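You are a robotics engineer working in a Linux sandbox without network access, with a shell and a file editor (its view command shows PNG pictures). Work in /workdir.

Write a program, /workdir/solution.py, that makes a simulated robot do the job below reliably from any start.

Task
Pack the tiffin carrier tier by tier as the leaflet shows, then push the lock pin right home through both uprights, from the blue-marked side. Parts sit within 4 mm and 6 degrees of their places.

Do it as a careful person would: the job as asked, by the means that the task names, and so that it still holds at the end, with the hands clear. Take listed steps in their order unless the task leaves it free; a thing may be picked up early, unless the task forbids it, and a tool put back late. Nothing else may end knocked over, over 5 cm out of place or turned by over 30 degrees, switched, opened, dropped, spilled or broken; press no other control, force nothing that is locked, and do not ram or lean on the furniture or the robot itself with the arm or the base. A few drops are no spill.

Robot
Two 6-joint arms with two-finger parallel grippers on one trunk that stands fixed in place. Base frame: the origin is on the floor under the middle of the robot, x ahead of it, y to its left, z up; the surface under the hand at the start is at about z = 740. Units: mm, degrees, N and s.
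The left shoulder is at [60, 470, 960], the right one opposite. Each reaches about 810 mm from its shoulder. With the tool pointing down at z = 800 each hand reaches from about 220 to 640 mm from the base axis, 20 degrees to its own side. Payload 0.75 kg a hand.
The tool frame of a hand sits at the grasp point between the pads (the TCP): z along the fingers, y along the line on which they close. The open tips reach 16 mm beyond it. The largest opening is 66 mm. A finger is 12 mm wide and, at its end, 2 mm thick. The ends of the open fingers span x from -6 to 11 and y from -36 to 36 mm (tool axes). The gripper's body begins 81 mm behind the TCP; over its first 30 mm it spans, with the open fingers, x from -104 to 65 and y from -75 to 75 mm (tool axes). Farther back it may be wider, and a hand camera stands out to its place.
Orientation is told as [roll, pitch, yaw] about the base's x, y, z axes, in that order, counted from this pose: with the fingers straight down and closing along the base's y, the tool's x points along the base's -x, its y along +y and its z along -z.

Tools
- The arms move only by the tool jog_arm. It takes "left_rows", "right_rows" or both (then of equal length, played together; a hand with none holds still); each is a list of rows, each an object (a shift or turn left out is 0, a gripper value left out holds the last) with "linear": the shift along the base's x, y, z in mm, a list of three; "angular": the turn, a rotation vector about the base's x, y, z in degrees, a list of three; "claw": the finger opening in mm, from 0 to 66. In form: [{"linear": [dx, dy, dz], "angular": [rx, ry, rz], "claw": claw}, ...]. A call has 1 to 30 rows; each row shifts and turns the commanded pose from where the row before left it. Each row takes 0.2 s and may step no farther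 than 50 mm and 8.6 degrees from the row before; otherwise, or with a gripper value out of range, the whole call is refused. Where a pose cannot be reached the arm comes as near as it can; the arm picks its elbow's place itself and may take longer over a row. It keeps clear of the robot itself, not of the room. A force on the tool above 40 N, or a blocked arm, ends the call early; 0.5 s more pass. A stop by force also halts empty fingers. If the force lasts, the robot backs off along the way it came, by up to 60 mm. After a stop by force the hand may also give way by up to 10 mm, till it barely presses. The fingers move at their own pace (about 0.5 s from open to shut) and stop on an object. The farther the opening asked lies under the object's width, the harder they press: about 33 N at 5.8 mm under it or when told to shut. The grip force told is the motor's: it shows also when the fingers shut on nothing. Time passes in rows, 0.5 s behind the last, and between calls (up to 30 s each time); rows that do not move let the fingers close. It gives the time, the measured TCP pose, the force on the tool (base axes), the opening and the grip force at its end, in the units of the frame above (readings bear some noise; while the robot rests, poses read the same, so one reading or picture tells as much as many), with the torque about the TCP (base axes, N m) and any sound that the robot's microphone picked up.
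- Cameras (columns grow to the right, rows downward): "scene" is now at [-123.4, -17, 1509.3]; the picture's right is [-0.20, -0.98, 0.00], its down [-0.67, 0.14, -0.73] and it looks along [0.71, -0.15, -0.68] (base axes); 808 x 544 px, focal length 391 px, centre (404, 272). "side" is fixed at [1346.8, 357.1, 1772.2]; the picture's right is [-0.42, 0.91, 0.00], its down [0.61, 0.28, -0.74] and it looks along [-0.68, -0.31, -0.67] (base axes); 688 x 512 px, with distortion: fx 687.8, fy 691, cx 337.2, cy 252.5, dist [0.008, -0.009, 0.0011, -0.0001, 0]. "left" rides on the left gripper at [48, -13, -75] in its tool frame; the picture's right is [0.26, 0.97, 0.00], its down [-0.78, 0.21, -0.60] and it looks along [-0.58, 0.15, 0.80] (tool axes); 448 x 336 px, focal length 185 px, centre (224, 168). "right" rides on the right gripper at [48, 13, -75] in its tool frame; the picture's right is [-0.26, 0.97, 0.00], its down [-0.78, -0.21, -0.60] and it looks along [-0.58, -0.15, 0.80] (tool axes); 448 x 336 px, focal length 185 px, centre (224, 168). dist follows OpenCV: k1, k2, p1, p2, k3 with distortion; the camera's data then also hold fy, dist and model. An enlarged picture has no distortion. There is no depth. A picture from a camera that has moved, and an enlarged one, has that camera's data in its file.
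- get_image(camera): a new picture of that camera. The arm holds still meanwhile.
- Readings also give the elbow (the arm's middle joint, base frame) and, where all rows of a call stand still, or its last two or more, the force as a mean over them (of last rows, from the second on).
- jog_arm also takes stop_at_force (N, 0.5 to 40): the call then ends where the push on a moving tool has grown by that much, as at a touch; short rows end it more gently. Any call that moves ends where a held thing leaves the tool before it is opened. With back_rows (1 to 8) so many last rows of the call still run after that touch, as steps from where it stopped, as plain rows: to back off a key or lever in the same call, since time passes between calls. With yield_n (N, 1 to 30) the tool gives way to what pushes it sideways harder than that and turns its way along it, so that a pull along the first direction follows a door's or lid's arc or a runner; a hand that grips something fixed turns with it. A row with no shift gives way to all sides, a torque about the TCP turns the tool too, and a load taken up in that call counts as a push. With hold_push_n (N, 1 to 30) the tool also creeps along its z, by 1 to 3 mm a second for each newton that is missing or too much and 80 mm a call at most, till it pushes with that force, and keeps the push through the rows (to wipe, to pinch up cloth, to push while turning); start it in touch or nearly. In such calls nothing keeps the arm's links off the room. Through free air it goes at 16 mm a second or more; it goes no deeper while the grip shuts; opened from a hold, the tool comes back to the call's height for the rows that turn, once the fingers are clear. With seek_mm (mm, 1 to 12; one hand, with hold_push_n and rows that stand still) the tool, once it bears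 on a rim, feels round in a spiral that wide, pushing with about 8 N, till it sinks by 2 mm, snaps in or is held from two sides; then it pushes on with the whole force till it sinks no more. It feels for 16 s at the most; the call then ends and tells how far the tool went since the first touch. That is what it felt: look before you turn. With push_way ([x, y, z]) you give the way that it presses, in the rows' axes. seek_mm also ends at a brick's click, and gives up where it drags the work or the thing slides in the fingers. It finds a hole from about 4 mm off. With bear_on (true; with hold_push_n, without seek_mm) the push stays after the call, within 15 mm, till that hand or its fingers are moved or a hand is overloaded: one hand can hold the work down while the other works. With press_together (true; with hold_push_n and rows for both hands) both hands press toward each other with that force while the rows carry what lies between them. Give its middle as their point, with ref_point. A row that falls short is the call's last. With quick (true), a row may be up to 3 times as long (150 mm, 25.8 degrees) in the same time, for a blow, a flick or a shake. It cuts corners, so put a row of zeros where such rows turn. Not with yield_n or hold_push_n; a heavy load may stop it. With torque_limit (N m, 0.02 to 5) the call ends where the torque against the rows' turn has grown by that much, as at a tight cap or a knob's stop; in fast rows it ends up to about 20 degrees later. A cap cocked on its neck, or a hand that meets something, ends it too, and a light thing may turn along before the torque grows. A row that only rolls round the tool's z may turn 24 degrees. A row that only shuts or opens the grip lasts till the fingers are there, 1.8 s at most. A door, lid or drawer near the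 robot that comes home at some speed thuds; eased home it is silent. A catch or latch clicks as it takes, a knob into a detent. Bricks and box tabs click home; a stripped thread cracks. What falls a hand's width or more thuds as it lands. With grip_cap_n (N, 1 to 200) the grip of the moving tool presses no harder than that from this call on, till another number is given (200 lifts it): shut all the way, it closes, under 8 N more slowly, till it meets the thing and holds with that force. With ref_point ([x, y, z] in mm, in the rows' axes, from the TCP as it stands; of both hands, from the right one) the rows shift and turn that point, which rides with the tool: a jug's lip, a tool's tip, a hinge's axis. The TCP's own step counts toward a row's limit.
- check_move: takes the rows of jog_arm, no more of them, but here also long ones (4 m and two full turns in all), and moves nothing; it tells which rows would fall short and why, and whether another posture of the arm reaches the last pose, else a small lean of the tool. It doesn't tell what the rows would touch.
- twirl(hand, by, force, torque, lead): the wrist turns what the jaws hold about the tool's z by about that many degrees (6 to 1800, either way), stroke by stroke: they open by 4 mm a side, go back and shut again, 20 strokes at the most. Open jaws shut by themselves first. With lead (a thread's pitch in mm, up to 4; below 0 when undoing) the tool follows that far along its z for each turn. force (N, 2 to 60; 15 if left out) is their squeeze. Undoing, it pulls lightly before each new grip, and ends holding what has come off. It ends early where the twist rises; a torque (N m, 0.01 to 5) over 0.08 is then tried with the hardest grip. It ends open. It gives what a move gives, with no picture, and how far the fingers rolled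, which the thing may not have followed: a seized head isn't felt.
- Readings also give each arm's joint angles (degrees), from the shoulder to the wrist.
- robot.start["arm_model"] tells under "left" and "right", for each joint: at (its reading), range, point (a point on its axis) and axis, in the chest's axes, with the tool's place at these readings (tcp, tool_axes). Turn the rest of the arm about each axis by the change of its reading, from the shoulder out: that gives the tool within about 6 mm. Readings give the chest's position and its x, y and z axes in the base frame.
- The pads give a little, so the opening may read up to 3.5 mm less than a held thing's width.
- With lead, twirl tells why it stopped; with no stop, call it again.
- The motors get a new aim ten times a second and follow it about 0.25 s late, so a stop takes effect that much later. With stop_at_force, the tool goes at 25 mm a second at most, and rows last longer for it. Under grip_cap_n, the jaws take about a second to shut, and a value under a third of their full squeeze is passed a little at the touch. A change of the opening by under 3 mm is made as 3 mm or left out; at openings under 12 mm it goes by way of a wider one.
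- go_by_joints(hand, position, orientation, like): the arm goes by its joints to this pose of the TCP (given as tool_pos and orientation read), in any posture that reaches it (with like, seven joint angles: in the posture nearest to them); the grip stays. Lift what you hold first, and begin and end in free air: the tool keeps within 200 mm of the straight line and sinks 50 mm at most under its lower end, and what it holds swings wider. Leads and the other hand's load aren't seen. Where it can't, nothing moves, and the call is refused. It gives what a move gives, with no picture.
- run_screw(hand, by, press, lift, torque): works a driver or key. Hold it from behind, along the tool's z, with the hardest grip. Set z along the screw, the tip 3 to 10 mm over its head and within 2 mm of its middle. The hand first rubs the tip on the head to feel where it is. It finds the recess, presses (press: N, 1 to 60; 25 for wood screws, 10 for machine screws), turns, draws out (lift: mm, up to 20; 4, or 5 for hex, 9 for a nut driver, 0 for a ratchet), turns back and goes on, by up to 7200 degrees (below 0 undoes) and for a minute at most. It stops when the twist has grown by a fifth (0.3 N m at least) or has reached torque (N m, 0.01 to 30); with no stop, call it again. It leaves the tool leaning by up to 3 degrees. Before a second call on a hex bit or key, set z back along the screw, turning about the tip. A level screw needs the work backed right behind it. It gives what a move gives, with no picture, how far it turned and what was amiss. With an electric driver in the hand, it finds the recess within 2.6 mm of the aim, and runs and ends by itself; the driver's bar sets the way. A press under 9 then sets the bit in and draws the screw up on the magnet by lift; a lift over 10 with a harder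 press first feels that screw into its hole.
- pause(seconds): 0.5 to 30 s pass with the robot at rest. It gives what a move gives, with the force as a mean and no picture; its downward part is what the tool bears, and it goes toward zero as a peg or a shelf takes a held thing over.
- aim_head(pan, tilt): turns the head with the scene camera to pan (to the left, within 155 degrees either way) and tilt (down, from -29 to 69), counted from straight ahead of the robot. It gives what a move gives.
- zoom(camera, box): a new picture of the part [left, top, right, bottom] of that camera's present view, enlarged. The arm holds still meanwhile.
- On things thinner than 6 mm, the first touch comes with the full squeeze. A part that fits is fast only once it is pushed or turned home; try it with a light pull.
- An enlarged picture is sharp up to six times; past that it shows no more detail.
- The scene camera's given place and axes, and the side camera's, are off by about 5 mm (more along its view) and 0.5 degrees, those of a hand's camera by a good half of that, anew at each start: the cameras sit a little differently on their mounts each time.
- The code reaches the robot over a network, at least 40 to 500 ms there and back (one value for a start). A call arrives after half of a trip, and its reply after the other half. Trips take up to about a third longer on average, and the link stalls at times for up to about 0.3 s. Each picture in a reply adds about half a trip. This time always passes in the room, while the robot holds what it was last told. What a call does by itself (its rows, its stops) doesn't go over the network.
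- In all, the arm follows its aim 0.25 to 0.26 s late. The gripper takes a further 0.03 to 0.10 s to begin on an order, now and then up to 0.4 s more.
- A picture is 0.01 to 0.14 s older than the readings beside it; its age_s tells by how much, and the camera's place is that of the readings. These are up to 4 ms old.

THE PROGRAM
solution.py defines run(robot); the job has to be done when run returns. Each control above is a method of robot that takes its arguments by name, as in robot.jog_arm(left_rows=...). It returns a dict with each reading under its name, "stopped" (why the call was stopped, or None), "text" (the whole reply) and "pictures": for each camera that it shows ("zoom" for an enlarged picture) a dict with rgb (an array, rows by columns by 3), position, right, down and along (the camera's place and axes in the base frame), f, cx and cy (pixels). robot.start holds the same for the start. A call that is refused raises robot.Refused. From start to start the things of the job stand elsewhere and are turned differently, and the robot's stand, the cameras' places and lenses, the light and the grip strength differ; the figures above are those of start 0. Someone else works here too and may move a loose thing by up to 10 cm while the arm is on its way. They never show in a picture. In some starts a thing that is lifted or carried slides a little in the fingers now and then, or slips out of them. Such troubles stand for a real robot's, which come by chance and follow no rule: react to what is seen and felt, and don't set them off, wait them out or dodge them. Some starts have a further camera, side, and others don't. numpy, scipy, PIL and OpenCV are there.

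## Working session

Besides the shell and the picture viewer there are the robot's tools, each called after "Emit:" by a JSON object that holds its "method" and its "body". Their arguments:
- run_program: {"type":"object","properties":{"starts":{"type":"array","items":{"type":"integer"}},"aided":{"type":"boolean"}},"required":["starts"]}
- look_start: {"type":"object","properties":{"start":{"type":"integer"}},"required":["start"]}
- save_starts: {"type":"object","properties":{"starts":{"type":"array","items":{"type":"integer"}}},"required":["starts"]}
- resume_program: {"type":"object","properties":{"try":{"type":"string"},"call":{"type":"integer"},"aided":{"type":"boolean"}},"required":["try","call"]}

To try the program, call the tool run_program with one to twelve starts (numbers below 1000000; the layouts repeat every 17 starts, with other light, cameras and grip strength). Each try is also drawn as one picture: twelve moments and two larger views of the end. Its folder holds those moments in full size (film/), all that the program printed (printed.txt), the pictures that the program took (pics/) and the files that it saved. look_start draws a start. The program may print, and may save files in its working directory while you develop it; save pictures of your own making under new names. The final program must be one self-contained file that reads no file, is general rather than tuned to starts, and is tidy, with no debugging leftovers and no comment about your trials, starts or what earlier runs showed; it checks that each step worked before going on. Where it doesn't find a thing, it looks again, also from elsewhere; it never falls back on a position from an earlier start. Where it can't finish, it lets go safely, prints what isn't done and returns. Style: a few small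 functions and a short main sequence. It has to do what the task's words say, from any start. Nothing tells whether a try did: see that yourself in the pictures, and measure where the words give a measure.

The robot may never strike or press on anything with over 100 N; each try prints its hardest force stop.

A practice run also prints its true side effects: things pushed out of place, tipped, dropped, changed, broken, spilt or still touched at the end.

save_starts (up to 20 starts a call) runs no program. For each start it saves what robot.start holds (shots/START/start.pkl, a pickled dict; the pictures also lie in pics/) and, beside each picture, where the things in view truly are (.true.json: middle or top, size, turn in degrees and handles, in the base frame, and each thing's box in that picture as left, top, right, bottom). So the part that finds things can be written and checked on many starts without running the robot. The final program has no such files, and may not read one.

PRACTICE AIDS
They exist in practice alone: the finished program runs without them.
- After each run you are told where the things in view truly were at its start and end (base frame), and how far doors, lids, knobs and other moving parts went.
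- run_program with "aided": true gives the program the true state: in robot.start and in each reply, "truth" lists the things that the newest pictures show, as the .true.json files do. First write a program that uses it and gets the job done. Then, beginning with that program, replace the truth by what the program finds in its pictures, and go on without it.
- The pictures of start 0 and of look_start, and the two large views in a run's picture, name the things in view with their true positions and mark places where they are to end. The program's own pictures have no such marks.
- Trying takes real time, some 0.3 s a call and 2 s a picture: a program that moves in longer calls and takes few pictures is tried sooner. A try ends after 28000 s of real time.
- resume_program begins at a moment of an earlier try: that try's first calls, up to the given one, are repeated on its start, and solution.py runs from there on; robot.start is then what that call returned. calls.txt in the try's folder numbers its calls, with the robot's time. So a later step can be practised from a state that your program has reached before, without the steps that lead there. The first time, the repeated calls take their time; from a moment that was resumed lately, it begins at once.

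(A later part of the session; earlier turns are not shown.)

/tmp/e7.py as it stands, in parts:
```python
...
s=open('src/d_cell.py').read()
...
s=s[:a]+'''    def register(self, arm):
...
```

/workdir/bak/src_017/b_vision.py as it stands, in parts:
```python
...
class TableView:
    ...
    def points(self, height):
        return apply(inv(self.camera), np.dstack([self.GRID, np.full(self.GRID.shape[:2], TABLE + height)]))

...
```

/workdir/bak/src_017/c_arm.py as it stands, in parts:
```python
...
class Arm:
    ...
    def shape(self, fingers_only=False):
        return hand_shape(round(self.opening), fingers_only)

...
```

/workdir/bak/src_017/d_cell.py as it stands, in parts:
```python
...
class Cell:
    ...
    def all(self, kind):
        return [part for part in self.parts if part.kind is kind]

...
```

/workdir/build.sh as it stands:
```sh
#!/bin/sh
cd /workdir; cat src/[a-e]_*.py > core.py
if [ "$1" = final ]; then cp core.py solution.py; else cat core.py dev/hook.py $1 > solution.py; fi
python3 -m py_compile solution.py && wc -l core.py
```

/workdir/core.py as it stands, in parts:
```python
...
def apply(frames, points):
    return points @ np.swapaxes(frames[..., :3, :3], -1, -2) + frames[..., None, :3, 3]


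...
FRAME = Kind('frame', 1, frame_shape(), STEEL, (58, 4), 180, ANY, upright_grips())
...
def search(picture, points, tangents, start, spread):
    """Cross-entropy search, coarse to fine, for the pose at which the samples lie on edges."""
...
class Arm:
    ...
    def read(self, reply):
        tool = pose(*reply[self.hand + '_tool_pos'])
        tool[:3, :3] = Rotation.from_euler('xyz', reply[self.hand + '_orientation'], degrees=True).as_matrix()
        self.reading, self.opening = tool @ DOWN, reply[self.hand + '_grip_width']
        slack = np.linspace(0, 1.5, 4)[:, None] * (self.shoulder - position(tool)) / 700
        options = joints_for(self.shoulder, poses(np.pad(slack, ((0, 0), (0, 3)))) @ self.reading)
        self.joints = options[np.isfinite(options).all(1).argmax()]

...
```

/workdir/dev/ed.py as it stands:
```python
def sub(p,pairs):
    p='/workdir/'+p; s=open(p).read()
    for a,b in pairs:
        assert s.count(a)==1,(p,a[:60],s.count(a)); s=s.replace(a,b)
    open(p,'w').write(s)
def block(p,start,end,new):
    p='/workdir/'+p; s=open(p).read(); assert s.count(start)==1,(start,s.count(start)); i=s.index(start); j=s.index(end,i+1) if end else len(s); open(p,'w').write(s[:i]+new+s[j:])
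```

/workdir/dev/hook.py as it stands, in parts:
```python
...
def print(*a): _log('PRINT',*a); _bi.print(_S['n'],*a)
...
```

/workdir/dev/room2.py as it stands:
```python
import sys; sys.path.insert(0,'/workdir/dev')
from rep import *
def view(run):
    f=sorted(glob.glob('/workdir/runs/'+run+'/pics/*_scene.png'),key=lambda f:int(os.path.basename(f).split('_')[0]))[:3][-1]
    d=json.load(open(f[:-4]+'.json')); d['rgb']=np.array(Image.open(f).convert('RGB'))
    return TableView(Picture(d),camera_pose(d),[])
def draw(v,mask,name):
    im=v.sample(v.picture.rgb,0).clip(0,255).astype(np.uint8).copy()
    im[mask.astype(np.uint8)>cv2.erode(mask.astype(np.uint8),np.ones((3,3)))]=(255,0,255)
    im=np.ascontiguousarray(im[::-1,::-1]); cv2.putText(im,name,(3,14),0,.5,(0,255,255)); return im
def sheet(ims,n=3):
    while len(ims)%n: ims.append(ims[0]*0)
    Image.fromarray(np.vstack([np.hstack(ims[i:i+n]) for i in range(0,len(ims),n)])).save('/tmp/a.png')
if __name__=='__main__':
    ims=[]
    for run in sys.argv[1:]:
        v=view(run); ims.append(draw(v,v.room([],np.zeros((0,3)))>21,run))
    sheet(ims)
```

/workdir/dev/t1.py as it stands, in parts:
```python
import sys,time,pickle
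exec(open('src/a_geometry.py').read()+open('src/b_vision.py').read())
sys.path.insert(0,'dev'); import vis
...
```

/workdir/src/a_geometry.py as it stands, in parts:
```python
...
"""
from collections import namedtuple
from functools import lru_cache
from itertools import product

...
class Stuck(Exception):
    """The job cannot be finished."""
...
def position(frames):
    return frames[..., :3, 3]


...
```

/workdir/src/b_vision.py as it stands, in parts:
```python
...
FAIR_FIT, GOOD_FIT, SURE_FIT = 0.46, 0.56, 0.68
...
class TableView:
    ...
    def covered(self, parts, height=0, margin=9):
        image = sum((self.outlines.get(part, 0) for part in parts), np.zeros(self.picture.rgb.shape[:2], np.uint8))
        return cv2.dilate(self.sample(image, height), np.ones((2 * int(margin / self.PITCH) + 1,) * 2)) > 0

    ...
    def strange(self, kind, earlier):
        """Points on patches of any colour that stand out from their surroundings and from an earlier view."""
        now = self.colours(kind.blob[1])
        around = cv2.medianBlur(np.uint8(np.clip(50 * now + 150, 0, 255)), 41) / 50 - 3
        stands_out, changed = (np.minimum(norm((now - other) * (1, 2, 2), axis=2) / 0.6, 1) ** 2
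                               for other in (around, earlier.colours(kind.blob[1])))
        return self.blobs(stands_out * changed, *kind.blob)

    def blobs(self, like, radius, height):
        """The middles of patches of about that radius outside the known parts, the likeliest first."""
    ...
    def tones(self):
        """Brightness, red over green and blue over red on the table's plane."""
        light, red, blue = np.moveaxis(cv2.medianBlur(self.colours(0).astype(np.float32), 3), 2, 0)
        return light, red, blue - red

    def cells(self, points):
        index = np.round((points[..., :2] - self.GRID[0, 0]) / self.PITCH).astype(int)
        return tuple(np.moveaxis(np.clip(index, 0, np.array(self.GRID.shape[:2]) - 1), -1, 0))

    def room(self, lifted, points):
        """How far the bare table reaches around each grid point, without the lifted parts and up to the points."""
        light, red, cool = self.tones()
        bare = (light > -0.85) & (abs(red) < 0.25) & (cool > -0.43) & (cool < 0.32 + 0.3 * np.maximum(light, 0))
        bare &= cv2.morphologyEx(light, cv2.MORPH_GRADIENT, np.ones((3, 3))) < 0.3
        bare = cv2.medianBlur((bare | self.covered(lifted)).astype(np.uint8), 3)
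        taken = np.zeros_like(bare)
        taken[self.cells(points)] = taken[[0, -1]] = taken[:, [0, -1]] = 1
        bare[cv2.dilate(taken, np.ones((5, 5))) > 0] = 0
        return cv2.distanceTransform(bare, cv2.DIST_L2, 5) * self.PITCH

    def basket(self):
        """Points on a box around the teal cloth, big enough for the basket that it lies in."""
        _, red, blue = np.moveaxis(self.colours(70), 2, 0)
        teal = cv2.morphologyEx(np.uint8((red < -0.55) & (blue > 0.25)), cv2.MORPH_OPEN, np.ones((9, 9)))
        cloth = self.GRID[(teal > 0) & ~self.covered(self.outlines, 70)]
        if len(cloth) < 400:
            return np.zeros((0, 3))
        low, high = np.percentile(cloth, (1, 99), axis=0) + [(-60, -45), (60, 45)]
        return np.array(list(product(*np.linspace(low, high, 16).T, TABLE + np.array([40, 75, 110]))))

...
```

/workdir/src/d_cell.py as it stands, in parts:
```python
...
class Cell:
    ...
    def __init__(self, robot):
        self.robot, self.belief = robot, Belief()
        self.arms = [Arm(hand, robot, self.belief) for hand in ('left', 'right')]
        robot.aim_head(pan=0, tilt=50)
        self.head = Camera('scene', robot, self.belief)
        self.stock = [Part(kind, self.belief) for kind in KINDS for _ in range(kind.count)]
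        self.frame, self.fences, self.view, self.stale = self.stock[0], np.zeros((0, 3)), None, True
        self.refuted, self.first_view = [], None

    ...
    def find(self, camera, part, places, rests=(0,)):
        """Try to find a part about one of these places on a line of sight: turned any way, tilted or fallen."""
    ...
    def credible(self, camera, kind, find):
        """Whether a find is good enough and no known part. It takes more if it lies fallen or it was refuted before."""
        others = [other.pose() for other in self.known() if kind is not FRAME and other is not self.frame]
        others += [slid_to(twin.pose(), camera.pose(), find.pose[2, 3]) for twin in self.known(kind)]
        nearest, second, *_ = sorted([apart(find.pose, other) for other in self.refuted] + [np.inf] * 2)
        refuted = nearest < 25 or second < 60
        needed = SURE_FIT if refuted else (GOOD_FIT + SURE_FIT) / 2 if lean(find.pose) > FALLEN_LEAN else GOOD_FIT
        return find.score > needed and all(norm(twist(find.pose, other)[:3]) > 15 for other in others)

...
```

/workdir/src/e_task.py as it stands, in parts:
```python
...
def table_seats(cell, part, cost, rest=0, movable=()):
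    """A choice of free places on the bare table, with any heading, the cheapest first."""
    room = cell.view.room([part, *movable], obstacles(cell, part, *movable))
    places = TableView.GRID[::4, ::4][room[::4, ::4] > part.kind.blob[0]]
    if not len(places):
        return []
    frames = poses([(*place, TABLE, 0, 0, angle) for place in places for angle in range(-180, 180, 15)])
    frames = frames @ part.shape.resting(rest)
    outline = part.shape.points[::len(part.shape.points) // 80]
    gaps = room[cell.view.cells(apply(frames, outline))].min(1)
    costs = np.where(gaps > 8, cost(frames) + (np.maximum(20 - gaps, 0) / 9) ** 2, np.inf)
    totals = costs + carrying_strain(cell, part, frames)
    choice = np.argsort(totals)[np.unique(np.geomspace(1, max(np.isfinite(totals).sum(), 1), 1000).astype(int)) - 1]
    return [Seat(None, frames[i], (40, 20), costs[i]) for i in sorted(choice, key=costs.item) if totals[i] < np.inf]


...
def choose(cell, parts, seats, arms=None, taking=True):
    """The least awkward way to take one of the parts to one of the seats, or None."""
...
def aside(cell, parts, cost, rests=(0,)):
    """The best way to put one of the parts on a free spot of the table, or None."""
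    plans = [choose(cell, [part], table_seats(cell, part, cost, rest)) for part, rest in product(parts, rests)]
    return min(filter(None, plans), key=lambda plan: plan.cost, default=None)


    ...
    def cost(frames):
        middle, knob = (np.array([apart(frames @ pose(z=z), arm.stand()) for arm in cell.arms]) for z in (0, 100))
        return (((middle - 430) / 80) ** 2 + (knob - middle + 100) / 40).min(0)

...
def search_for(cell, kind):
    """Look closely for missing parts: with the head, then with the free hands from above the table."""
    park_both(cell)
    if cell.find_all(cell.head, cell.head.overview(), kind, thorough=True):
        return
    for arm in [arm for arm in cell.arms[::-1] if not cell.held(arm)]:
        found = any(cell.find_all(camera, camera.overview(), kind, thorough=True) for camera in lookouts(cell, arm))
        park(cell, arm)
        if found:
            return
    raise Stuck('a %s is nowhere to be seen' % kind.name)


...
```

```bash
cd /workdir && python3 - <<'EOF'
import sys; sys.path.insert(0,'dev')
from ed import *
sub('src/a_geometry.py',[('from collections import namedtuple\nfrom functools import lru_cache\n','from collections import Counter, namedtuple\nfrom functools import cached_property, lru_cache\n')])
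block('src/b_vision.py','    def room(self, lifted, points):','    def basket(self):','''    def bare(self):
        """Where the colour of plain wood shows."""
        light, red, cool = self.tones()
        wooden = (light > -0.85) & (abs(red) < 0.25) & (cool > -0.43) & (cool < 0.32 + 0.3 * np.maximum(light, 0))
        return np.uint8(wooden & (cv2.morphologyEx(light, cv2.MORPH_GRADIENT, np.ones((3, 3))) < 0.3))

    @cached_property
    def inland(self):
        """How far each grid point lies inside the table's near and side edges, the lines along which most wood ends."""
        wood = self.GRID[cv2.morphologyEx(self.bare(), cv2.MORPH_OPEN, np.ones((11, 11))) > 0]
        offsets, depths = np.arange(-1200, 1200, self.PITCH), []
        for side in (180, 90, -90):
            angles = np.radians(side + np.arange(-10, 11))
            ways = np.c_[np.cos(angles), np.sin(angles)]
            beyond = len(wood) - np.array([np.searchsorted(np.sort(wood @ way), offsets) for way in ways])
            ending = (beyond[:, :-8] - 2 * beyond[:, 4:-4] + beyond[:, 8:]) / 4 - beyond[:, 4:-4] / 60
            turn, shift = np.unravel_index(ending.argmax(), ending.shape)
            depths.append(offsets[shift + 4] - self.GRID @ ways[turn])
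        return np.min(depths, axis=0)

    def room(self, lifted, points):
        """How far the bare table reaches around each grid point, without the lifted parts and up to the points."""
        bare = cv2.medianBlur(self.bare() | self.covered(lifted), 3) * (self.inland > -self.PITCH)
        taken = np.zeros_like(bare)
        taken[self.cells(points)] = taken[[0, -1]] = taken[:, [0, -1]] = 1
        bare[cv2.dilate(taken, np.ones((5, 5))) > 0] = 0
        return cv2.distanceTransform(bare, cv2.DIST_L2, 5) * self.PITCH

''')
sub('src/b_vision.py',[('"""Points on patches of any colour that stand out from their surroundings and from an earlier view."""','"""Points on patches of the table that stand out from their surroundings and from an earlier view."""'),
('self.blobs(stands_out * changed, *kind.blob)','self.blobs(stands_out * changed * (self.inland > -20), *kind.blob)')])
sub('src/d_cell.py',[('self.refuted, self.first_view = [], None','self.refuted, self.first_view, self.vain_searches = [], None, Counter()'),
('''        """Whether a find is good enough and no known part. It takes more if it lies fallen or it was refuted before."""
''','''        """Whether a find is good enough and no known part.

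        It takes more if it lies fallen or was refuted before. After each search in vain it takes less,
        since the hand has a close look before it grips.
        """
'''),
('''        return find.score > needed and all(''','''        needed = max(needed - 0.06 * self.vain_searches[kind.name], FAIR_FIT + 0.03)
        return find.score > needed and all(''')])
sub('src/e_task.py',[('''    raise Stuck('a %s is nowhere to be seen' % kind.name)
''','''    cell.vain_searches[kind.name] += 1
    raise (Trouble if cell.vain_searches[kind.name] < 4 else Stuck)('a %s is nowhere to be seen' % kind.name)
'''),
('''    """The best way to put one of the parts on a free spot of the table, or None."""
    plans = [choose(cell, [part], table_seats(cell, part, cost, rest)) for part, rest in product(parts, rests)]
''','''    """The best way to put one of the parts on a free spot of the table, well off its edge, or None."""
    def total(frames):
        inland = cell.view.inland[cell.view.cells(position(frames))]
        return cost(frames) + (np.maximum(parts[0].shape.radius + 60 - inland, 0) / 30) ** 2

    plans = [choose(cell, [part], table_seats(cell, part, total, rest)) for part, rest in product(parts, rests)]
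''')])
EOF
sed -n 30,75p src/a_geometry.py; ./build.sh; python3 --version; python3 dev/room2.py 053_start250 053_start230 052_start205 040_start123 032_start86 053_start249; cat dev/cellplan.py | head -30
```

```text
# ---------------------------------------------------------------------- poses

def poses(twists):
    """4x4 poses from rows of a shift and a rotation vector."""
    twists = np.asarray(twists, float)
    out = np.zeros(twists.shape[:-1] + (4, 4))
    spin = Rotation.from_rotvec(np.radians(twists[..., 3:]).reshape(-1, 3))
    out[..., :3, :3] = spin.as_matrix().reshape(out[..., :3, :3].shape)
    out[..., :3, 3] = twists[..., :3]
    out[..., 3, 3] = 1
    return out


def pose(x=0, y=0, z=0, rx=0, ry=0, rz=0):
    out = np.eye(4)
    out[:3, :3] = cv2.Rodrigues(np.radians([float(rx), float(ry), float(rz)]))[0]
    out[:3, 3] = x, y, z
    return out


def twist(start, end):
    """The shift and rotation vector from one pose to another, in the axes of the first."""
    step = inv(start) @ end
    return np.r_[step[:3, 3], np.degrees(Rotation.from_matrix(step[:3, :3]).as_rotvec())]


def apply(frames, points):
    return points @ np.swapaxes(frames[..., :3, :3], -1, -2) + frames[..., None, :3, 3]


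def position(frames):
    return frames[..., :3, 3]


def apart(frames, other):
    """The level distance between poses."""
    return norm(frames[..., :2, 3] - other[:2, 3], axis=-1)


def heading(frames):
    return np.degrees(np.arctan2(frames[..., 1, 0], frames[..., 0, 0]))


def lean(frame):
    return np.degrees(np.arccos(np.clip(frame[2, 2], -1, 1)))

1899 core.py
Python 3.13.15
import sys,glob; sys.path.insert(0,'/workdir'); sys.path.insert(0,'/workdir/dev')
```

View /tmp/a.png

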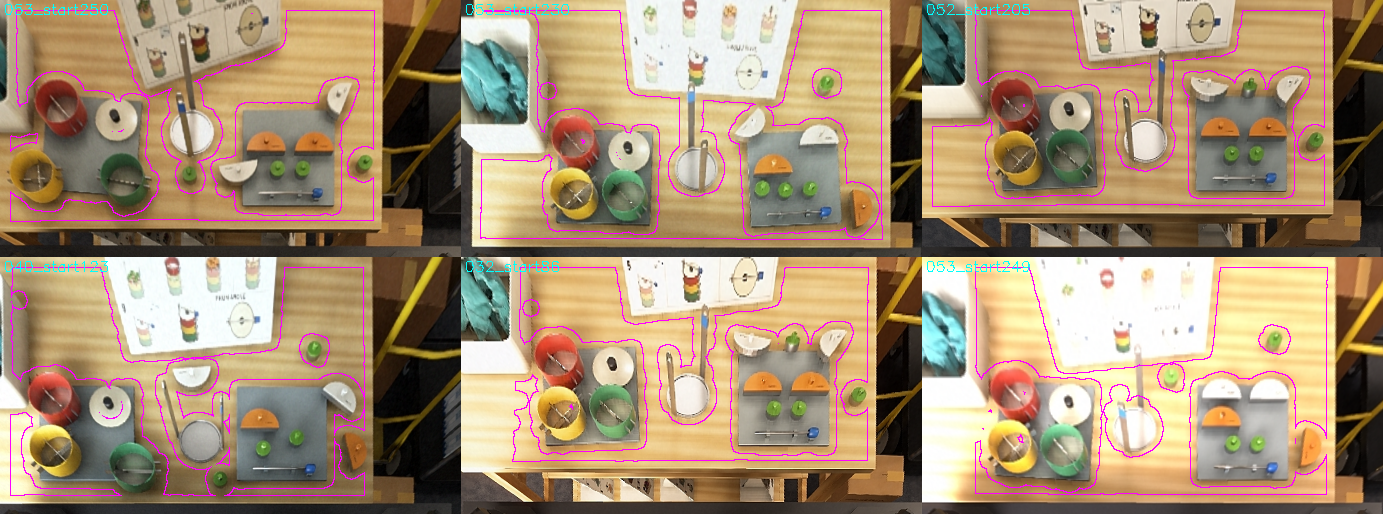

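```bash
cd /workdir && python3 - <<'EOF'
import sys; sys.path.insert(0,'dev')
from ed import *
sub('src/e_task.py',[('''    """The best way to put one of the parts on a free spot of the table, well off its edge, or None."""
    def total(frames):
        inland = cell.view.inland[cell.view.cells(position(frames))]
        return cost(frames) + (np.maximum(parts[0].shape.radius + 60 - inland, 0) / 30) ** 2

    plans = [choose(cell, [part], table_seats(cell, part, total, rest)) for part, rest in product(parts, rests)]
''','''    """The best way to put one of the parts on a free spot of the table, or None."""
    plans = [choose(cell, [part], table_seats(cell, part, cost, rest)) for part, rest in product(parts, rests)]
'''),
('''    outline = part.shape.points[::len(part.shape.points) // 80]
    gaps = room[cell.view.cells(apply(frames, outline))].min(1)
    costs = np.where(gaps > 8, cost(frames) + (np.maximum(20 - gaps, 0) / 9) ** 2, np.inf)
''','''    outlines = cell.view.cells(apply(frames, part.shape.points[::len(part.shape.points) // 80]))
    gaps, inland = room[outlines].min(1), cell.view.inland[outlines].min(1)
    brink = 0 if part.kind is FRAME else np.maximum(60 - inland, 0) / 30
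    costs = np.where(gaps > 8, cost(frames) + (np.maximum(20 - gaps, 0) / 9) ** 2 + brink ** 2, np.inf)
''')])
EOF
./build.sh
```

```text
1896 core.py
```

Emit:
{"method": "run_program", "body": {"starts": [234,250], "aided": false}}

```text
start 234: the program ran to its end; ended at 1792 s after 730 calls; force stops 0; side effects: tiffin chutney0 on the floor; picture: runs/054_start234/film.png
truly, at the start (base frame, mm): tiffin frame middle [461.0, 28.0, 829.0], turned -63.0 degrees; green tier middle [352.0, 237.0, 773.0], turned 45.0 degrees; rice box middle [566.0, -240.0, 766.0], turned -160.0 degrees; rice box middle [589.0, -360.0, 764.0], turned 175.0 degrees; yellow tier middle [352.0, 383.0, 773.0], turned -45.0 degrees; chutney pot middle [245.0, -249.0, 757.0], turned -11.0 degrees; chutney pot middle [377.0, -234.0, 766.0], turned -90.0 degrees; chutney pot middle [394.0, -312.0, 766.0], turned -180.0 degrees; chutney pot middle [332.0, -140.0, 766.0], turned -22.0 degrees; red tier middle [498.0, 383.0, 773.0], turned 45.0 degrees; curry box middle [454.0, -201.0, 766.0], turned -90.0 degrees; curry box middle [454.0, -339.0, 766.0], turned -90.0 degrees; tiffin lid middle [498.0, 237.0, 762.0], turned -90.0 degrees; lock pin middle [313.0, -272.0, 761.0], turned 92.0 degrees; tier board middle [425.0, 310.0, 744.0], turned -90.0 degrees; pot board middle [425.0, -270.0, 750.0], turned -90.0 degrees
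truly, at the end (base frame, mm): tiffin frame middle [321.0, -14.0, 829.0], turned -105.0 degrees; green tier middle [321.0, -15.0, 768.0], turned -104.0 degrees; rice box middle [349.0, -22.0, 767.0], turned -104.0 degrees; rice box middle [293.0, -8.0, 767.0], turned 76.0 degrees; yellow tier middle [322.0, -14.0, 811.0], turned -104.0 degrees; chutney pot middle [329.0, -484.0, 21.0], turned 74.0 degrees; chutney pot middle [304.0, 15.0, 810.0], turned -15.0 degrees; chutney pot middle [352.0, 2.0, 810.0], turned -166.0 degrees; chutney pot middle [339.0, -44.0, 810.0], turned -157.0 degrees; red tier middle [498.0, 383.0, 773.0], turned 45.0 degrees; curry box middle [454.0, -201.0, 766.0], turned -90.0 degrees; curry box middle [454.0, -339.0, 766.0], turned -90.0 degrees; tiffin lid middle [498.0, 237.0, 762.0], turned -90.0 degrees; lock pin middle [313.0, -272.0, 761.0], turned 90.0 degrees
449 Looking again: the right arm was stopped: stopped in row 9 (right hand): the held thing left the tool; the commanded pose is now the measured one
509 Looking again: a chutney pot is nowhere to be seen
567 Looking again: a chutney pot is nowhere to be seen
614 Looking again: there is no way to pack the chutney pot
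671 Looking again: a chutney pot is nowhere to be seen
730 Giving up: a chutney pot is nowhere to be seen
730 Not packed: chutney pot, red tier, curry box, lid, lock pin

start 250: the program ran to its end; ended at 1300 s after 765 calls; force stops 0; side effects: none; picture: runs/054_start250/film.png
truly, at the start (base frame, mm): tiffin frame middle [552.0, 115.0, 829.0], turned 178.0 degrees; green tier middle [388.0, 299.0, 773.0], turned -100.0 degrees; rice box middle [417.0, -23.0, 765.0], turned 93.0 degrees; rice box middle [637.0, -304.0, 763.0], turned -22.0 degrees; yellow tier middle [397.0, 548.0, 773.0], turned -86.0 degrees; chutney pot middle [419.0, 120.0, 757.0], turned -89.0 degrees; chutney pot middle [427.0, -134.0, 766.0], turned -90.0 degrees; chutney pot middle [427.0, -206.0, 766.0], turned -90.0 degrees; chutney pot middle [453.0, -389.0, 757.0], turned 29.0 degrees; red tier middle [589.0, 478.0, 773.0], turned 41.0 degrees; curry box middle [504.0, -101.0, 766.0], turned -90.0 degrees; curry box middle [504.0, -239.0, 766.0], turned -90.0 degrees; tiffin lid middle [578.0, 332.0, 762.0], turned -94.0 degrees; lock pin middle [363.0, -172.0, 761.0], turned 95.0 degrees; pot board middle [475.0, -170.0, 750.0], turned -90.0 degrees; tier board middle [511.0, 411.0, 744.0], turned -94.0 degrees
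truly, at the end (base frame, mm): tiffin frame middle [344.0, 38.0, 829.0], turned -120.0 degrees; green tier middle [344.0, 37.0, 768.0], turned -120.0 degrees; rice box middle [319.0, 51.0, 767.0], turned 61.0 degrees; rice box middle [370.0, 24.0, 767.0], turned -119.0 degrees; yellow tier middle [344.0, 37.0, 811.0], turned 60.0 degrees; chutney pot middle [351.0, 5.0, 810.0], turned -147.0 degrees; chutney pot middle [335.0, 71.0, 810.0], turned -45.0 degrees; chutney pot middle [311.0, 28.0, 810.0], turned 105.0 degrees; chutney pot middle [377.0, 47.0, 810.0], turned 45.0 degrees; red tier middle [344.0, 38.0, 854.0], turned -120.0 degrees; curry box middle [319.0, 53.0, 853.0], turned 60.0 degrees; curry box middle [371.0, 24.0, 853.0], turned -120.0 degrees; tiffin lid middle [344.0, 38.0, 886.0], turned -139.0 degrees; lock pin middle [342.0, 33.0, 903.0], turned -149.0 degrees
765 The carrier is packed and locked.
```

```bash
cd /workdir && awk '$1>=428 && $1<=462' runs/054_start234/log.txt | cut -c1-220; awk '$1>=555 && $1<=616' runs/054_start234/log.txt | grep -v "False sc" | cut -c1-200 | head -30
```

```text
428  975  move right 1 to [330.  -45.4 834.7] miss [1.  1.1 0.7] [-0.3  0.3  0.2] q [ 60.  45.  63.  -8.  80. 133.] F [7.0, 12.4, -2.9] o 13.5
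429  977  move right 1 to [329.  -47.6 832.9] miss [-0.  -1.1 -1.1] [ 0.1 -0.1  0.1] q [ 60.  45.  64.  -8.  80. 133.] F [-2.8, -4.6, 1.1] o 13.5
430  977    right/frame None sc 0.00 n 0 d [ 0. -0.  0. -0.  0. -0.] at [311.4 -17.6 740. ] h-105 l0
430  977    right/yellow tier True sc 0.85 n 112 d [ 0.1  0.2  0.2 -0.1 -0.2  0. ] at [312.2 -18.  787. ] h75 l0
430  977    right/chutney pot True sc 0.81 n 92 d [-0.3 -0.   0.4  0.3  0.2  0. ] at [329.2 -48.3 794.4] h-135 l0
431  977    scene/frame True sc 0.76 n 271 d [-0.1  0.9 -1.3  0.2  0.  -0. ] at [311.4 -17.6 740. ] h-105 l0
431  977    scene/yellow tier True sc 0.85 n 242 d [ 0.2 -0.7 -1.2  0.2  0.  -0.1] at [312.2 -18.  787. ] h75 l0
431  977    scene/chutney pot None sc 0.00 n 0 d [ 0.  0.  0. -0. -0.  0.] at [329.2 -48.3 794.4] h-135 l0
431  977 LET_GO chutney pot
432  980  claw 33 32.5
433  984  move right 11 to [329.3 -48.5 877.6] miss [-0.1 -0.9  0.3] [-0.  -0.1 -0. ] q [ 60.  42.  60.  -8.  87. 132.] F [0.3, 0.9, -5.1] o 32.5
434  984    right/frame None sc 0.00 n 0 d [ 0.  0.  0.  0.  0. -0.] at [311.4 -17.6 740. ] h-105 l0
434  984    right/yellow tier True sc 0.80 n 166 d [-0.4  0.1  0.   0.   0.1 -0. ] at [312.1 -18.2 787. ] h75 l0
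434  984    right/chutney pot True sc 0.88 n 126 d [ 0.9 -0.1 -0.3 -0.1  0.2 -0. ] at [329.  -48.5 792.9] h-135 l0
435  984    scene/frame True sc 0.77 n 271 d [-0.3  0.8 -1.2  0.2  0.  -0. ] at [311.5 -17.7 740. ] h-105 l0
435  984    scene/yellow tier True sc 0.85 n 290 d [ 0.3 -0.7 -1.2  0.2 -0.  -0. ] at [312.3 -18.  787. ] h75 l0
435  984    scene/chutney pot True sc 0.86 n 109 d [-0.7  0.7 -1.1 -0.1 -0.3 -0. ] at [329.1 -48.3 793.2] h-135 l0
435  984 SEATED chutney pot True [ 0.9  0.9  0.2 -0.2 -0.  -0.1] TRUE []
435  984   choose chutney pot 24 ('6.2', 'chutney pot', 'right', 'lean 12', 15, array([ 234.8, -252.3,  740.5]), array([282.6, -35. , 793. ]), '-15', 'in') 
435  984   choose chutney pot 24 ('2.3', 'chutney pot', 'left', 'lean 12', 15, array([ 234.8, -252.3,  740.5]), array([282.6, -35. , 793. ]), '-30', 'in') {'taking': False}
435  984   choose chutney pot 24 ('5.7', 'chutney pot', 'right', 'lean 24', 15, array([ 234.8, -252.3,  740.5]), array([282.6, -35. , 793. ]), '105', 'in') {'taking': False}
435  984   choose chutney pot 657 ('5.7', 'chutney pot', 'right', 'lean 0', 15, array([ 234.8, -252.3,  740.5]), array([ 586., -462.,  740.]), '-105', 'table 5.7') 
435  984 PLAN ('6.2', 'chutney pot', 'right', 'lean 12', 15, array([ 234.8, -252.3,  740.5]), array([282.6, -35. , 793. ]), '-15', 'in') cpu 8
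435  984 PICK chutney pot
435  984 PARK
436  998  move right 14 to [329.5 -49.6 948.3] miss [ 0.1 -1.2  0.9] [-0.   0.1 -0. ] q [ 60.  40.  52.  -8.  98. 130.] F [0.9, 0.5, -4.7] o 32.5
436  998   tight 171
436  998   tight 90
436  998   tight 19
436  998   tight 0
438 1008  move right 35 to [ 245.2 -242.   853.5] miss [0.8 1.8 0.4] [0.3 0.4 0.3] q [ 49.  12. 118.   1.  64.  -0.] F [1.2, 0.4, 3.7] o 32.5
439 1009  claw 31 32.5
440 1009    right/chutney pot True sc 0.81 n 120 d [ 0.5 -0.1 -1.3  0.1 -0.  -0. ] at [ 235.2 -252.6  739.7] h0 l0
441 1013  move right 8 to [ 241.  -248.1  811.7] miss [-0.  -1.2 -0.8] [ 0.2  0.1 -0.2] q [ 49.  16. 122.   1.  55.  -1.] F [-1.2, 1.7, 3.4] o 32.5
442 1013    right/chutney pot True sc 0.78 n 114 d [ 0.2 -0.1 -0.2  0.  -0.  -0. ] at [ 235.2 -252.6  739.6] h0 l0
443 1016  move right 7 to [ 238.7 -250.2  777.7] miss [ 0.3 -0.7  0.1] [ 0.2  0.1 -0. ] q [ 49.  21. 123.   1.  49.  -1.] F [-0.1, 0.7, 2.5] o 32.5
444 1016    right/chutney pot True sc 0.77 n 103 d [-0.   0.1  0.   0.  -0.   0. ] at [ 235.2 -252.6  739.7] h0 l0
445 1019  claw 0 13.5
446 1021  move right 7 to [ 237.6 -251.8  802.6] miss [-0.6 -1.7 -0. ] [ 0.  -0.2 -0.3] q [ 49.  17. 124.   1.  53.  -1.] F [1.4, 0.4, -6.7] o 13.5
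447 1021    right/chutney pot True sc 0.82 n 85 d [ 0.2 -0.8  0.   0.  -0.2  0. ] at [ 234.9 -255.   764.6] h0 l0
447 1021   choose chutney pot 24 ('5.1', 'chutney pot', 'right', 'lean 12', 15, array([ 234.9, -255. ,  764.6]), array([282.6, -35. , 793. ]), '-15', 'in') 
447 1021   choose chutney pot 24 ('2.3', 'chutney pot', 'left', 'lean 12', 15, array([ 234.9, -255. ,  764.6]), array([282.6, -35. , 793. ]), '150', 'in') {'taking': False}
447 1021   choose chutney pot 24 ('5.7', 'chutney pot', 'right', 'lean 24', 15, array([ 234.9, -255. ,  764.6]), array([282.6, -35. , 793. ]), '45', 'in') {'taking': False}
447 1021   choose chutney pot 573 ('5.9', 'chutney pot', 'right', 'lean 12', 15, array([ 234.9, -255. ,  764.6]), array([466., -90., 740.]), '-120', 'table 5.7') 
447 1021 PLAN ('5.1', 'chutney pot', 'right', 'lean 12', 15, array([ 234.9, -255. ,  764.6]), array([282.6, -35. , 793. ]), '-15', 'in') cpu 7
447 1021 PUT_IN chutney pot
447 1021   tight 683
447 1021   tight 480
447 1021   tight 90
447 1021   tight 0
448 1033 TEXT ['heard: thud', 'stopped in row 9 (right hand): the held thing left the tool; the commanded pose is now the measured one']
449 1034 PRINT Looking again: the right arm was stopped: stopped in row 9 (right hand): the held thing left the tool; the commanded pose is now the measured one
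449 1034 REGROUP
449 1034 UNLOAD chutney pot
449 1034 PARK
449 1034 PARK
449 1034   tight 0
451 1044  move right 37 to [ 208.9 -599.2 1092.1] miss [-1.2  0.9  2.1] [-0.  -0.7  0.3] q [-37. -36. 116.  -1.  90.  -0.] F [4.5, -1.6, 4.1] o 0.0
452 1044    scene/frame True sc 0.74 n 271 d [-0.2  0.7 -1.2  0.2  0.1 -0. ] at [311.5 -17.6 740. ] h-105 l0
453 1044    scene/red tier True sc 0.80 n 286 d [ 0.3  0.  -0.3  0.   0.   0. ] at [490.  378.6 748.2] h45 l0
454 1044    scene/lid True sc 0.84 n 164 d [-1.9 -0.7  1.9  0.1 -0.3  0. ] at [491.8 233.4 746.2] h0 l0
455 1044    scene/curry box True sc 0.76 n 174 d [-0.5 -1.4  1.9  0.1 -0.1 -0.1] at [ 441.2 -205.2  749.2] h-91 l0
456 1044    scene/curry box True sc 0.78 n 175 d [-0.6 -1.   1.4  0.1 -0.2 -0.2] at [ 441.3 -343.4  748.5] h-90 l0
457 1044    scene/lock pin True sc 0.76 n 140 d [-1.  -1.2 -2.1 -0.   0.5 -0.2] at [ 303.7 -354.4  759.1] h90 l0
459 1044    find scene chutney pot [ 441.  -552.5  745. ] x1 False sc 0.39 0.39 0.39 n 148 d [ 8.5 -8.9 -0.2  0.   0.1 -0. ] 
460 1044    find scene chutney pot [284.8 416.1 745. ] x1 False sc 0.33 0.33 0.33 n 149 d [-6.7 -0.3  0.4  2.1  7.1 -0. ] 
461 1044    find scene chutney pot [ 366.8 -553.2  745. ] x1 False sc 0.45 0.45 0.45 n 150 d [-5.1 -5.5 -0.1  0.  -0.  -0. ] 
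462 1044    find scene chutney pot [ 638.5 -553.4  745. ] x1 False sc 0.44 0.43 0.43 n 148 d [-8.4  6.2  0.2 -0.   0.   0. ] 
556 1316   tight 0
557 1331  move left 17 to [ 450.   432.3 1031.7] miss [-0.   2.3  1.7] [-0.2 -0.3  0. ] q [-6.  6. 88.  3. 84. 15.] F [11.1, -2.4, 3.4] o 59.5
558 1332  claw 60 59.5
559 1332   tight 0
560 1339  move left 22 to [ 298.   130.9 1028. ] miss [-2.   0.9 -2. ] [-0.1  0.5  0. ] q [-56.  11.  82.   3.  85. -34.] F [-5.2, 8.8, -4.0] o 59.5
561 1340  claw 60 59.5
565 1340 PARK
565 1340   tight 0
567 1361  move left 41 to [ 211.3  602.1 1093.1] miss [1.3 2.1 3.1] [-0.  -0.5 -0.2] q [ 41. -36. 116.   3.  88.   2.] F [5.7, 2.4, 4.5] o 59.5
567 1361 PRINT Looking again: a chutney pot is nowhere to be seen
567 1361 REGROUP
567 1361 PARK
567 1361 PARK
568 1361    scene/frame True sc 0.74 n 271 d [-0.2  0.7 -1.2  0.2  0.1 -0. ] at [311.5 -17.6 740. ] h-105 l0
569 1361    scene/red tier True sc 0.81 n 286 d [ 0.4 -0.  -0.4  0.   0.  -0. ] at [490.1 378.6 748.2] h45 l0
570 1361    scene/lid True sc 0.85 n 164 d [-1.  -0.4  1.   0.1 -0.3  0. ] at [491.3 233.3 746.6] h0 l0
571 1361    scene/curry box True sc 0.75 n 173 d [-0.4 -1.1  1.6  0.1 -0.1 -0.1] at [ 441.2 -205.2  749.3] h-91 l0
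572 1361    scene/curry box True sc 0.78 n 175 d [-0.5 -0.9  1.2  0.1 -0.1 -0.1] at [ 441.2 -343.4  748.5] h-90 l0
573 1361    scene/lock pin True sc 0.78 n 140 d [-1.  -1.3 -2.2 -0.   0.5 -0.2] at [ 303.6 -354.4  759.1] h90 l0
579 1361 SURVEY missing ['chutney pot'] fences 2208
579 1361 SEARCH_FOR
579 1361 PARK
579 1361 PARK
583 1361   tight 0
584 1403  move right 21 to [ 300.2 -430.5 1027.1] miss [ 0.2 -0.5 -2.9] [-0.5  0.7  0.1] q [ 10. -18. 115.   0.  85. -14.] F [-5.4, -0.4, -2.4] o 60.0
585 1404  claw 60 60.0
588 1404   tight 0
589 1414  move right 22 to [ 399.2 -160.  1028.9] miss [-0.8 -0.  -1.1] [ 0.2 -0.  -0.3] q [42. 23. 63. -0. 95. 18.] F [-8.6, -9.0, -4.5] o 60.0
590 1416  claw 60 60.0
594 1416   tight 0
```

View /workdir/runs/054_start234/film.png

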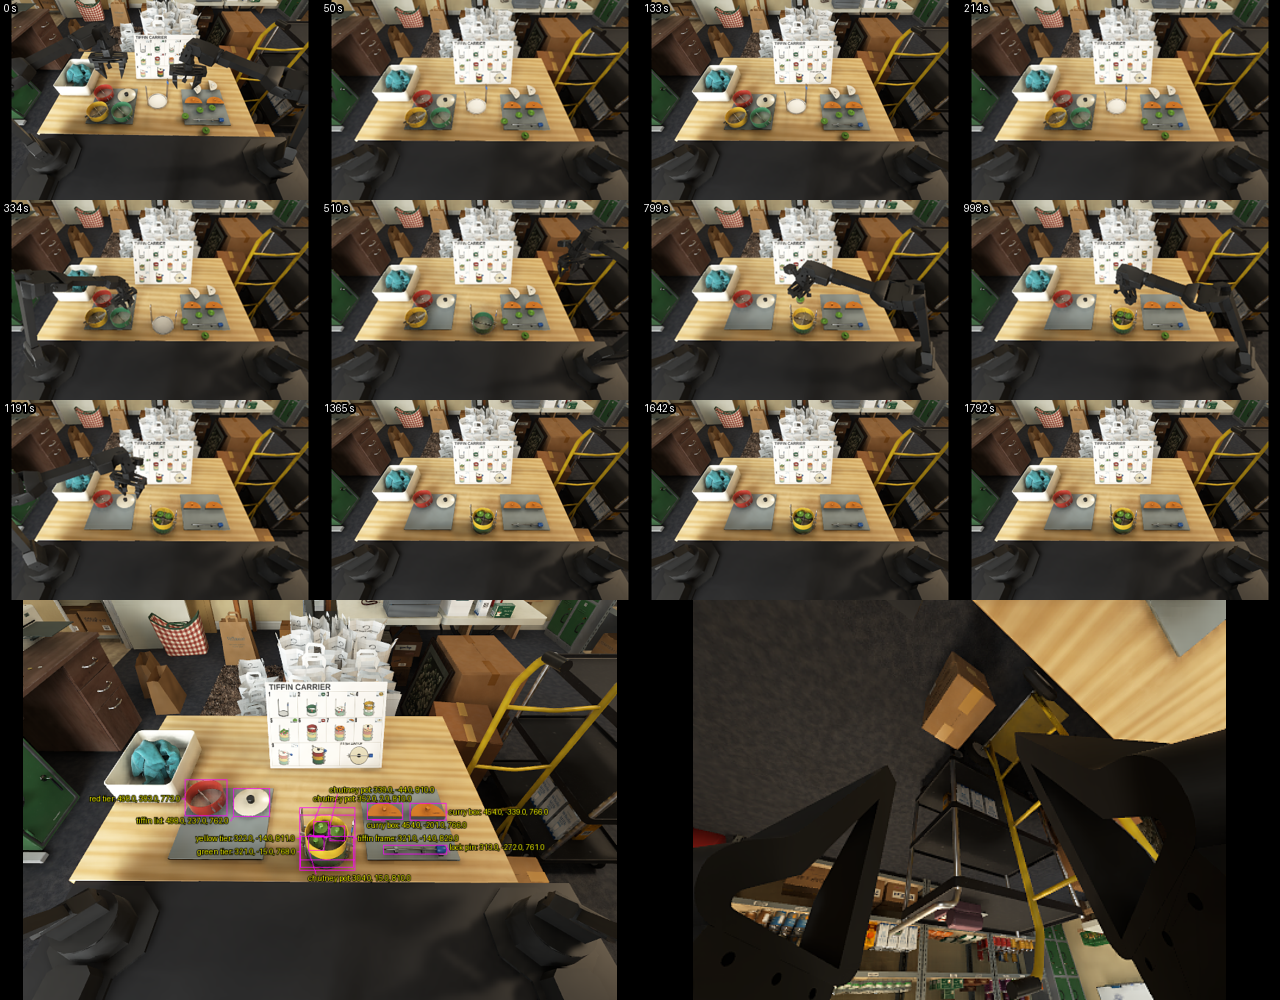

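```bash
cd /workdir && cat > dev/drops.py <<'EOF'
import glob,re,numpy as np
def vec(s): return np.array([float(x) for x in s.split()])
for f in sorted(glob.glob('runs/0[2-9]*/log.txt')):
    L=open(f).read().split('\n')
    for i,l in enumerate(L):
        if 'TEXT' in l and 'held thing left' in l:
            row=re.search(r'row (\d+)',l); kind=None; frm=None; op=None
            for p in L[:i][::-1]:
                m=re.search(r' PICK (.*)',p)
                if m and not kind: kind=m[1]; break
                m=re.search(r'move \w+ \d+ to \[(.*?)\]',p)
                if m and frm is None: frm=vec(m[1])
                m=re.search(r' (PUT_IN|SET_DOWN|PARK|LINE_UP)',p)
                if m and not op: op=m[1]
            found=None
            for p in L[i:i+400]:
                m=re.search(r'find \w* ?%s \[(.*?)\].* True'%kind,p)
                if m: found=vec(m[1]); l2=re.search(r' l([\d.]+)',p[m.end():]); break
                if ' PICK ' in p: break
            print(f[5:-8].replace('_start',':'),kind,op or 'lift','row',row and row[1],'thud'*('thud' in l),frm.round(),'->',None if found is None else (found[:2].round(),'moved %.0f'%np.linalg.norm(found[:2]-frm[:2]),'lean',l2 and l2[1]))
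EOF
python3 dev/drops.py | sed 's/array//; s/[()\x27]//g'
```

```text
021:10 yellow tier PUT_IN row 5  [295. 347. 816.] -> [335., 379.], moved 51, lean, 6.8
021:10 curry box PUT_IN row 9  [ 506. -243.  813.] -> [ 509., -239.], moved 5, lean, 0.0
021:10 curry box PARK row 6  [ 511. -238.  788.] -> [ 510., -238.], moved 0, lean, 0.0
021:13 rice box PARK row 7  [ 567. -235.  787.] -> [ 575., -238.], moved 8, lean, 8.6
021:13 rice box PARK row 6  [ 592. -352.  785.] -> [ 591., -350.], moved 3, lean, 7.1
021:6 curry box PARK row 6  [ 454. -149.  788.] -> [ 454., -152.], moved 4, lean, 0.0
022:42 rice box PUT_IN row 5  [ 602. -310.  810.] -> [ 608., -316.], moved 8, lean, 0.0
023:35 chutney pot SET_DOWN row 12  [ 672. -292.  810.] -> None
023:41 rice box PUT_IN row 7  [ 601. -370.  811.] -> [ 599., -375.], moved 5, lean, 0.0
023:57 curry box PARK row 5  [ 506. -393.  783.] -> [ 501., -396.], moved 6, lean, 6.7
023:57 lid PUT_IN row 5  [540. 216. 800.] -> [510., 239.], moved 38, lean, 0.0
023:64 rice box PUT_IN row 11  [ 593. -354.  812.] -> [ 645., -352.], moved 52, lean, 0.0
023:64 chutney pot PARK row 5  [ 332. -139.  787.] -> [ 336., -140.], moved 4, lean, 0.0
023:65 rice box PUT_IN row 7  [ 576. -440.  802.] -> [ 574., -433.], moved 7, lean, 0.0
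023:65 curry box PUT_IN row 4  [ 394. -427.  804.] -> [ 390., -421.], moved 7, lean, 0.0
031:70 lid PUT_IN row 6  [584. 138. 800.] -> [552., 158.], moved 38, lean, 0.0
031:72 lock pin PUT_IN row 11  [ 328. -134. 1097.] -> [ 359., -397.], moved 265, lean, 0.0
031:73 chutney pot PARK row 7  [319. -74. 780.] -> [310., -82.], moved 12, lean, 0.0
032:79 chutney pot PARK row 7  [577. -61. 780.] -> [574., -55.], moved 7, lean, 0.0
032:83 red tier PARK row 9  [516. 396. 788.] -> [481., 436.], moved 53, lean, 0.0
032:87 yellow tier PUT_IN row 7  [394. 367. 819.] -> [402., 368.], moved 9, lean, 0.0
032:87 chutney pot PARK row 8  [ 617. -140.  781.] -> [ 614., -137.], moved 4, lean, 0.0
032:88 yellow tier PUT_IN row 7  [406. 282. 812.] -> [388., 280.], moved 18, lean, 0.0
032:88 curry box PUT_IN row 4  [ 463. -526.  803.] -> [ 455., -515.], moved 13, lean, 0.0
040:112 rice box SET_DOWN row 13  [ 372. -148.  807.] -> [ 476., -127.], moved 106, lean, 0.0
040:112 yellow tier PUT_IN row 5  [294. 350. 814.] -> [336., 383.], moved 54, lean, 6.7
040:112 yellow tier PUT_IN row 4  [364. 346. 815.] -> [358., 380.], moved 35, lean, 7.5
040:118 chutney pot PARK row 9  [ 370. -317.  786.] -> [ 369., -321.], moved 4, lean, 0.0
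040:118 lid PUT_IN row 6  [519. 132. 795.] -> [504., 159.], moved 31, lean, 0.1
040:123 frame SET_DOWN row 6  [420. 152. 923.] -> None
041:133 frame SET_DOWN row 20  [530. -17. 911.] -> [448., 116.], moved 156, lean, 0.0
043:125 rice box SET_DOWN row 6  [ 634. -332.  801.] -> [ 625., -324.], moved 12, lean, 0.0
043:130 chutney pot PUT_IN row 16  [582. -55. 804.] -> [456.,   8.], moved 142, lean, 0.0
043:130 curry box PARK row 9  [ 375. -460.  778.] -> [ 374., -460.], moved 1, lean, 0.0
044:136 chutney pot PARK row 9  [ 429. -404.  787.] -> [ 431., -403.], moved 2, lean, 0.0
044:138 red tier PUT_IN row 6  [584. 237. 813.] -> [582., 269.], moved 32, lean, 0.3
044:139 chutney pot PUT_IN row 10  [ 446. -341.  814.] -> [ 397., -245.], moved 108, lean, 0.0
044:141 chutney pot PUT_IN row 9  [ 443. -232.  810.] -> [413., -92.], moved 144, lean, 0.0
044:147 curry box PUT_IN row 8  [ 370. -464.  803.] -> [ 361., -456.], moved 12, lean, 0.0
046:148 frame SET_DOWN row 6  [478. 121. 916.] -> None
046:152 rice box PUT_IN row 7  [ 563. -281.  810.] -> [ 517., -274.], moved 47, lean, 0.0
046:165 chutney pot SET_DOWN row 5  [ 656. -119.  802.] -> [ 648., -118.], moved 8, lean, 0.0
046:88 chutney pot PARK row 8  [ 443. -349.  788.] -> [ 442., -348.], moved 2, lean, 0.0
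047:165 rice box PUT_IN row 7  [502.  58. 801.] -> [465.,  54.], moved 37, lean, 0.0
047:175 chutney pot PARK row 8  [ 308. -230.  779.] -> [ 305., -226.], moved 5, lean, 0.0
047:180 curry box PUT_IN row 6  [ 520. -488.  806.] -> [ 511., -494.], moved 11, lean, 6.5
047:184 rice box PARK row 9  [ 524. -417.  778.] -> [ 510., -410.], moved 15, lean, 0.0
047:184 lid PARK row 9  [544. 294. 776.] -> [532., 319.], moved 28, lean, 0.0
051:195 chutney pot PUT_IN row 5  [311. -66. 804.] -> [313., -62.], moved 5, lean, 0.0
051:196 curry box PUT_IN row 5  [ 323. -498.  803.] -> [ 326., -497.], moved 3, lean, 0.0
051:200 chutney pot PUT_IN row 5  [ 373. -236.  813.] -> [ 406., -225.], moved 35, lean, 89.3
051:209 chutney pot SET_DOWN row 6  [316. -76. 803.] -> [ 317., -110.], moved 34, lean, 0.0
051:209 rice box PARK row 9  [ 628. -448.  781.] -> [ 619., -446.], moved 9, lean, 0.0
051:209 chutney pot PUT_IN row 5  [ 436. -243.  810.] -> [ 442., -234.], moved 10, lean, 0.0
054:234 chutney pot PUT_IN row 9 thud [ 238. -252.  803.] -> [679.,   0.], moved 508, lean, 10
```

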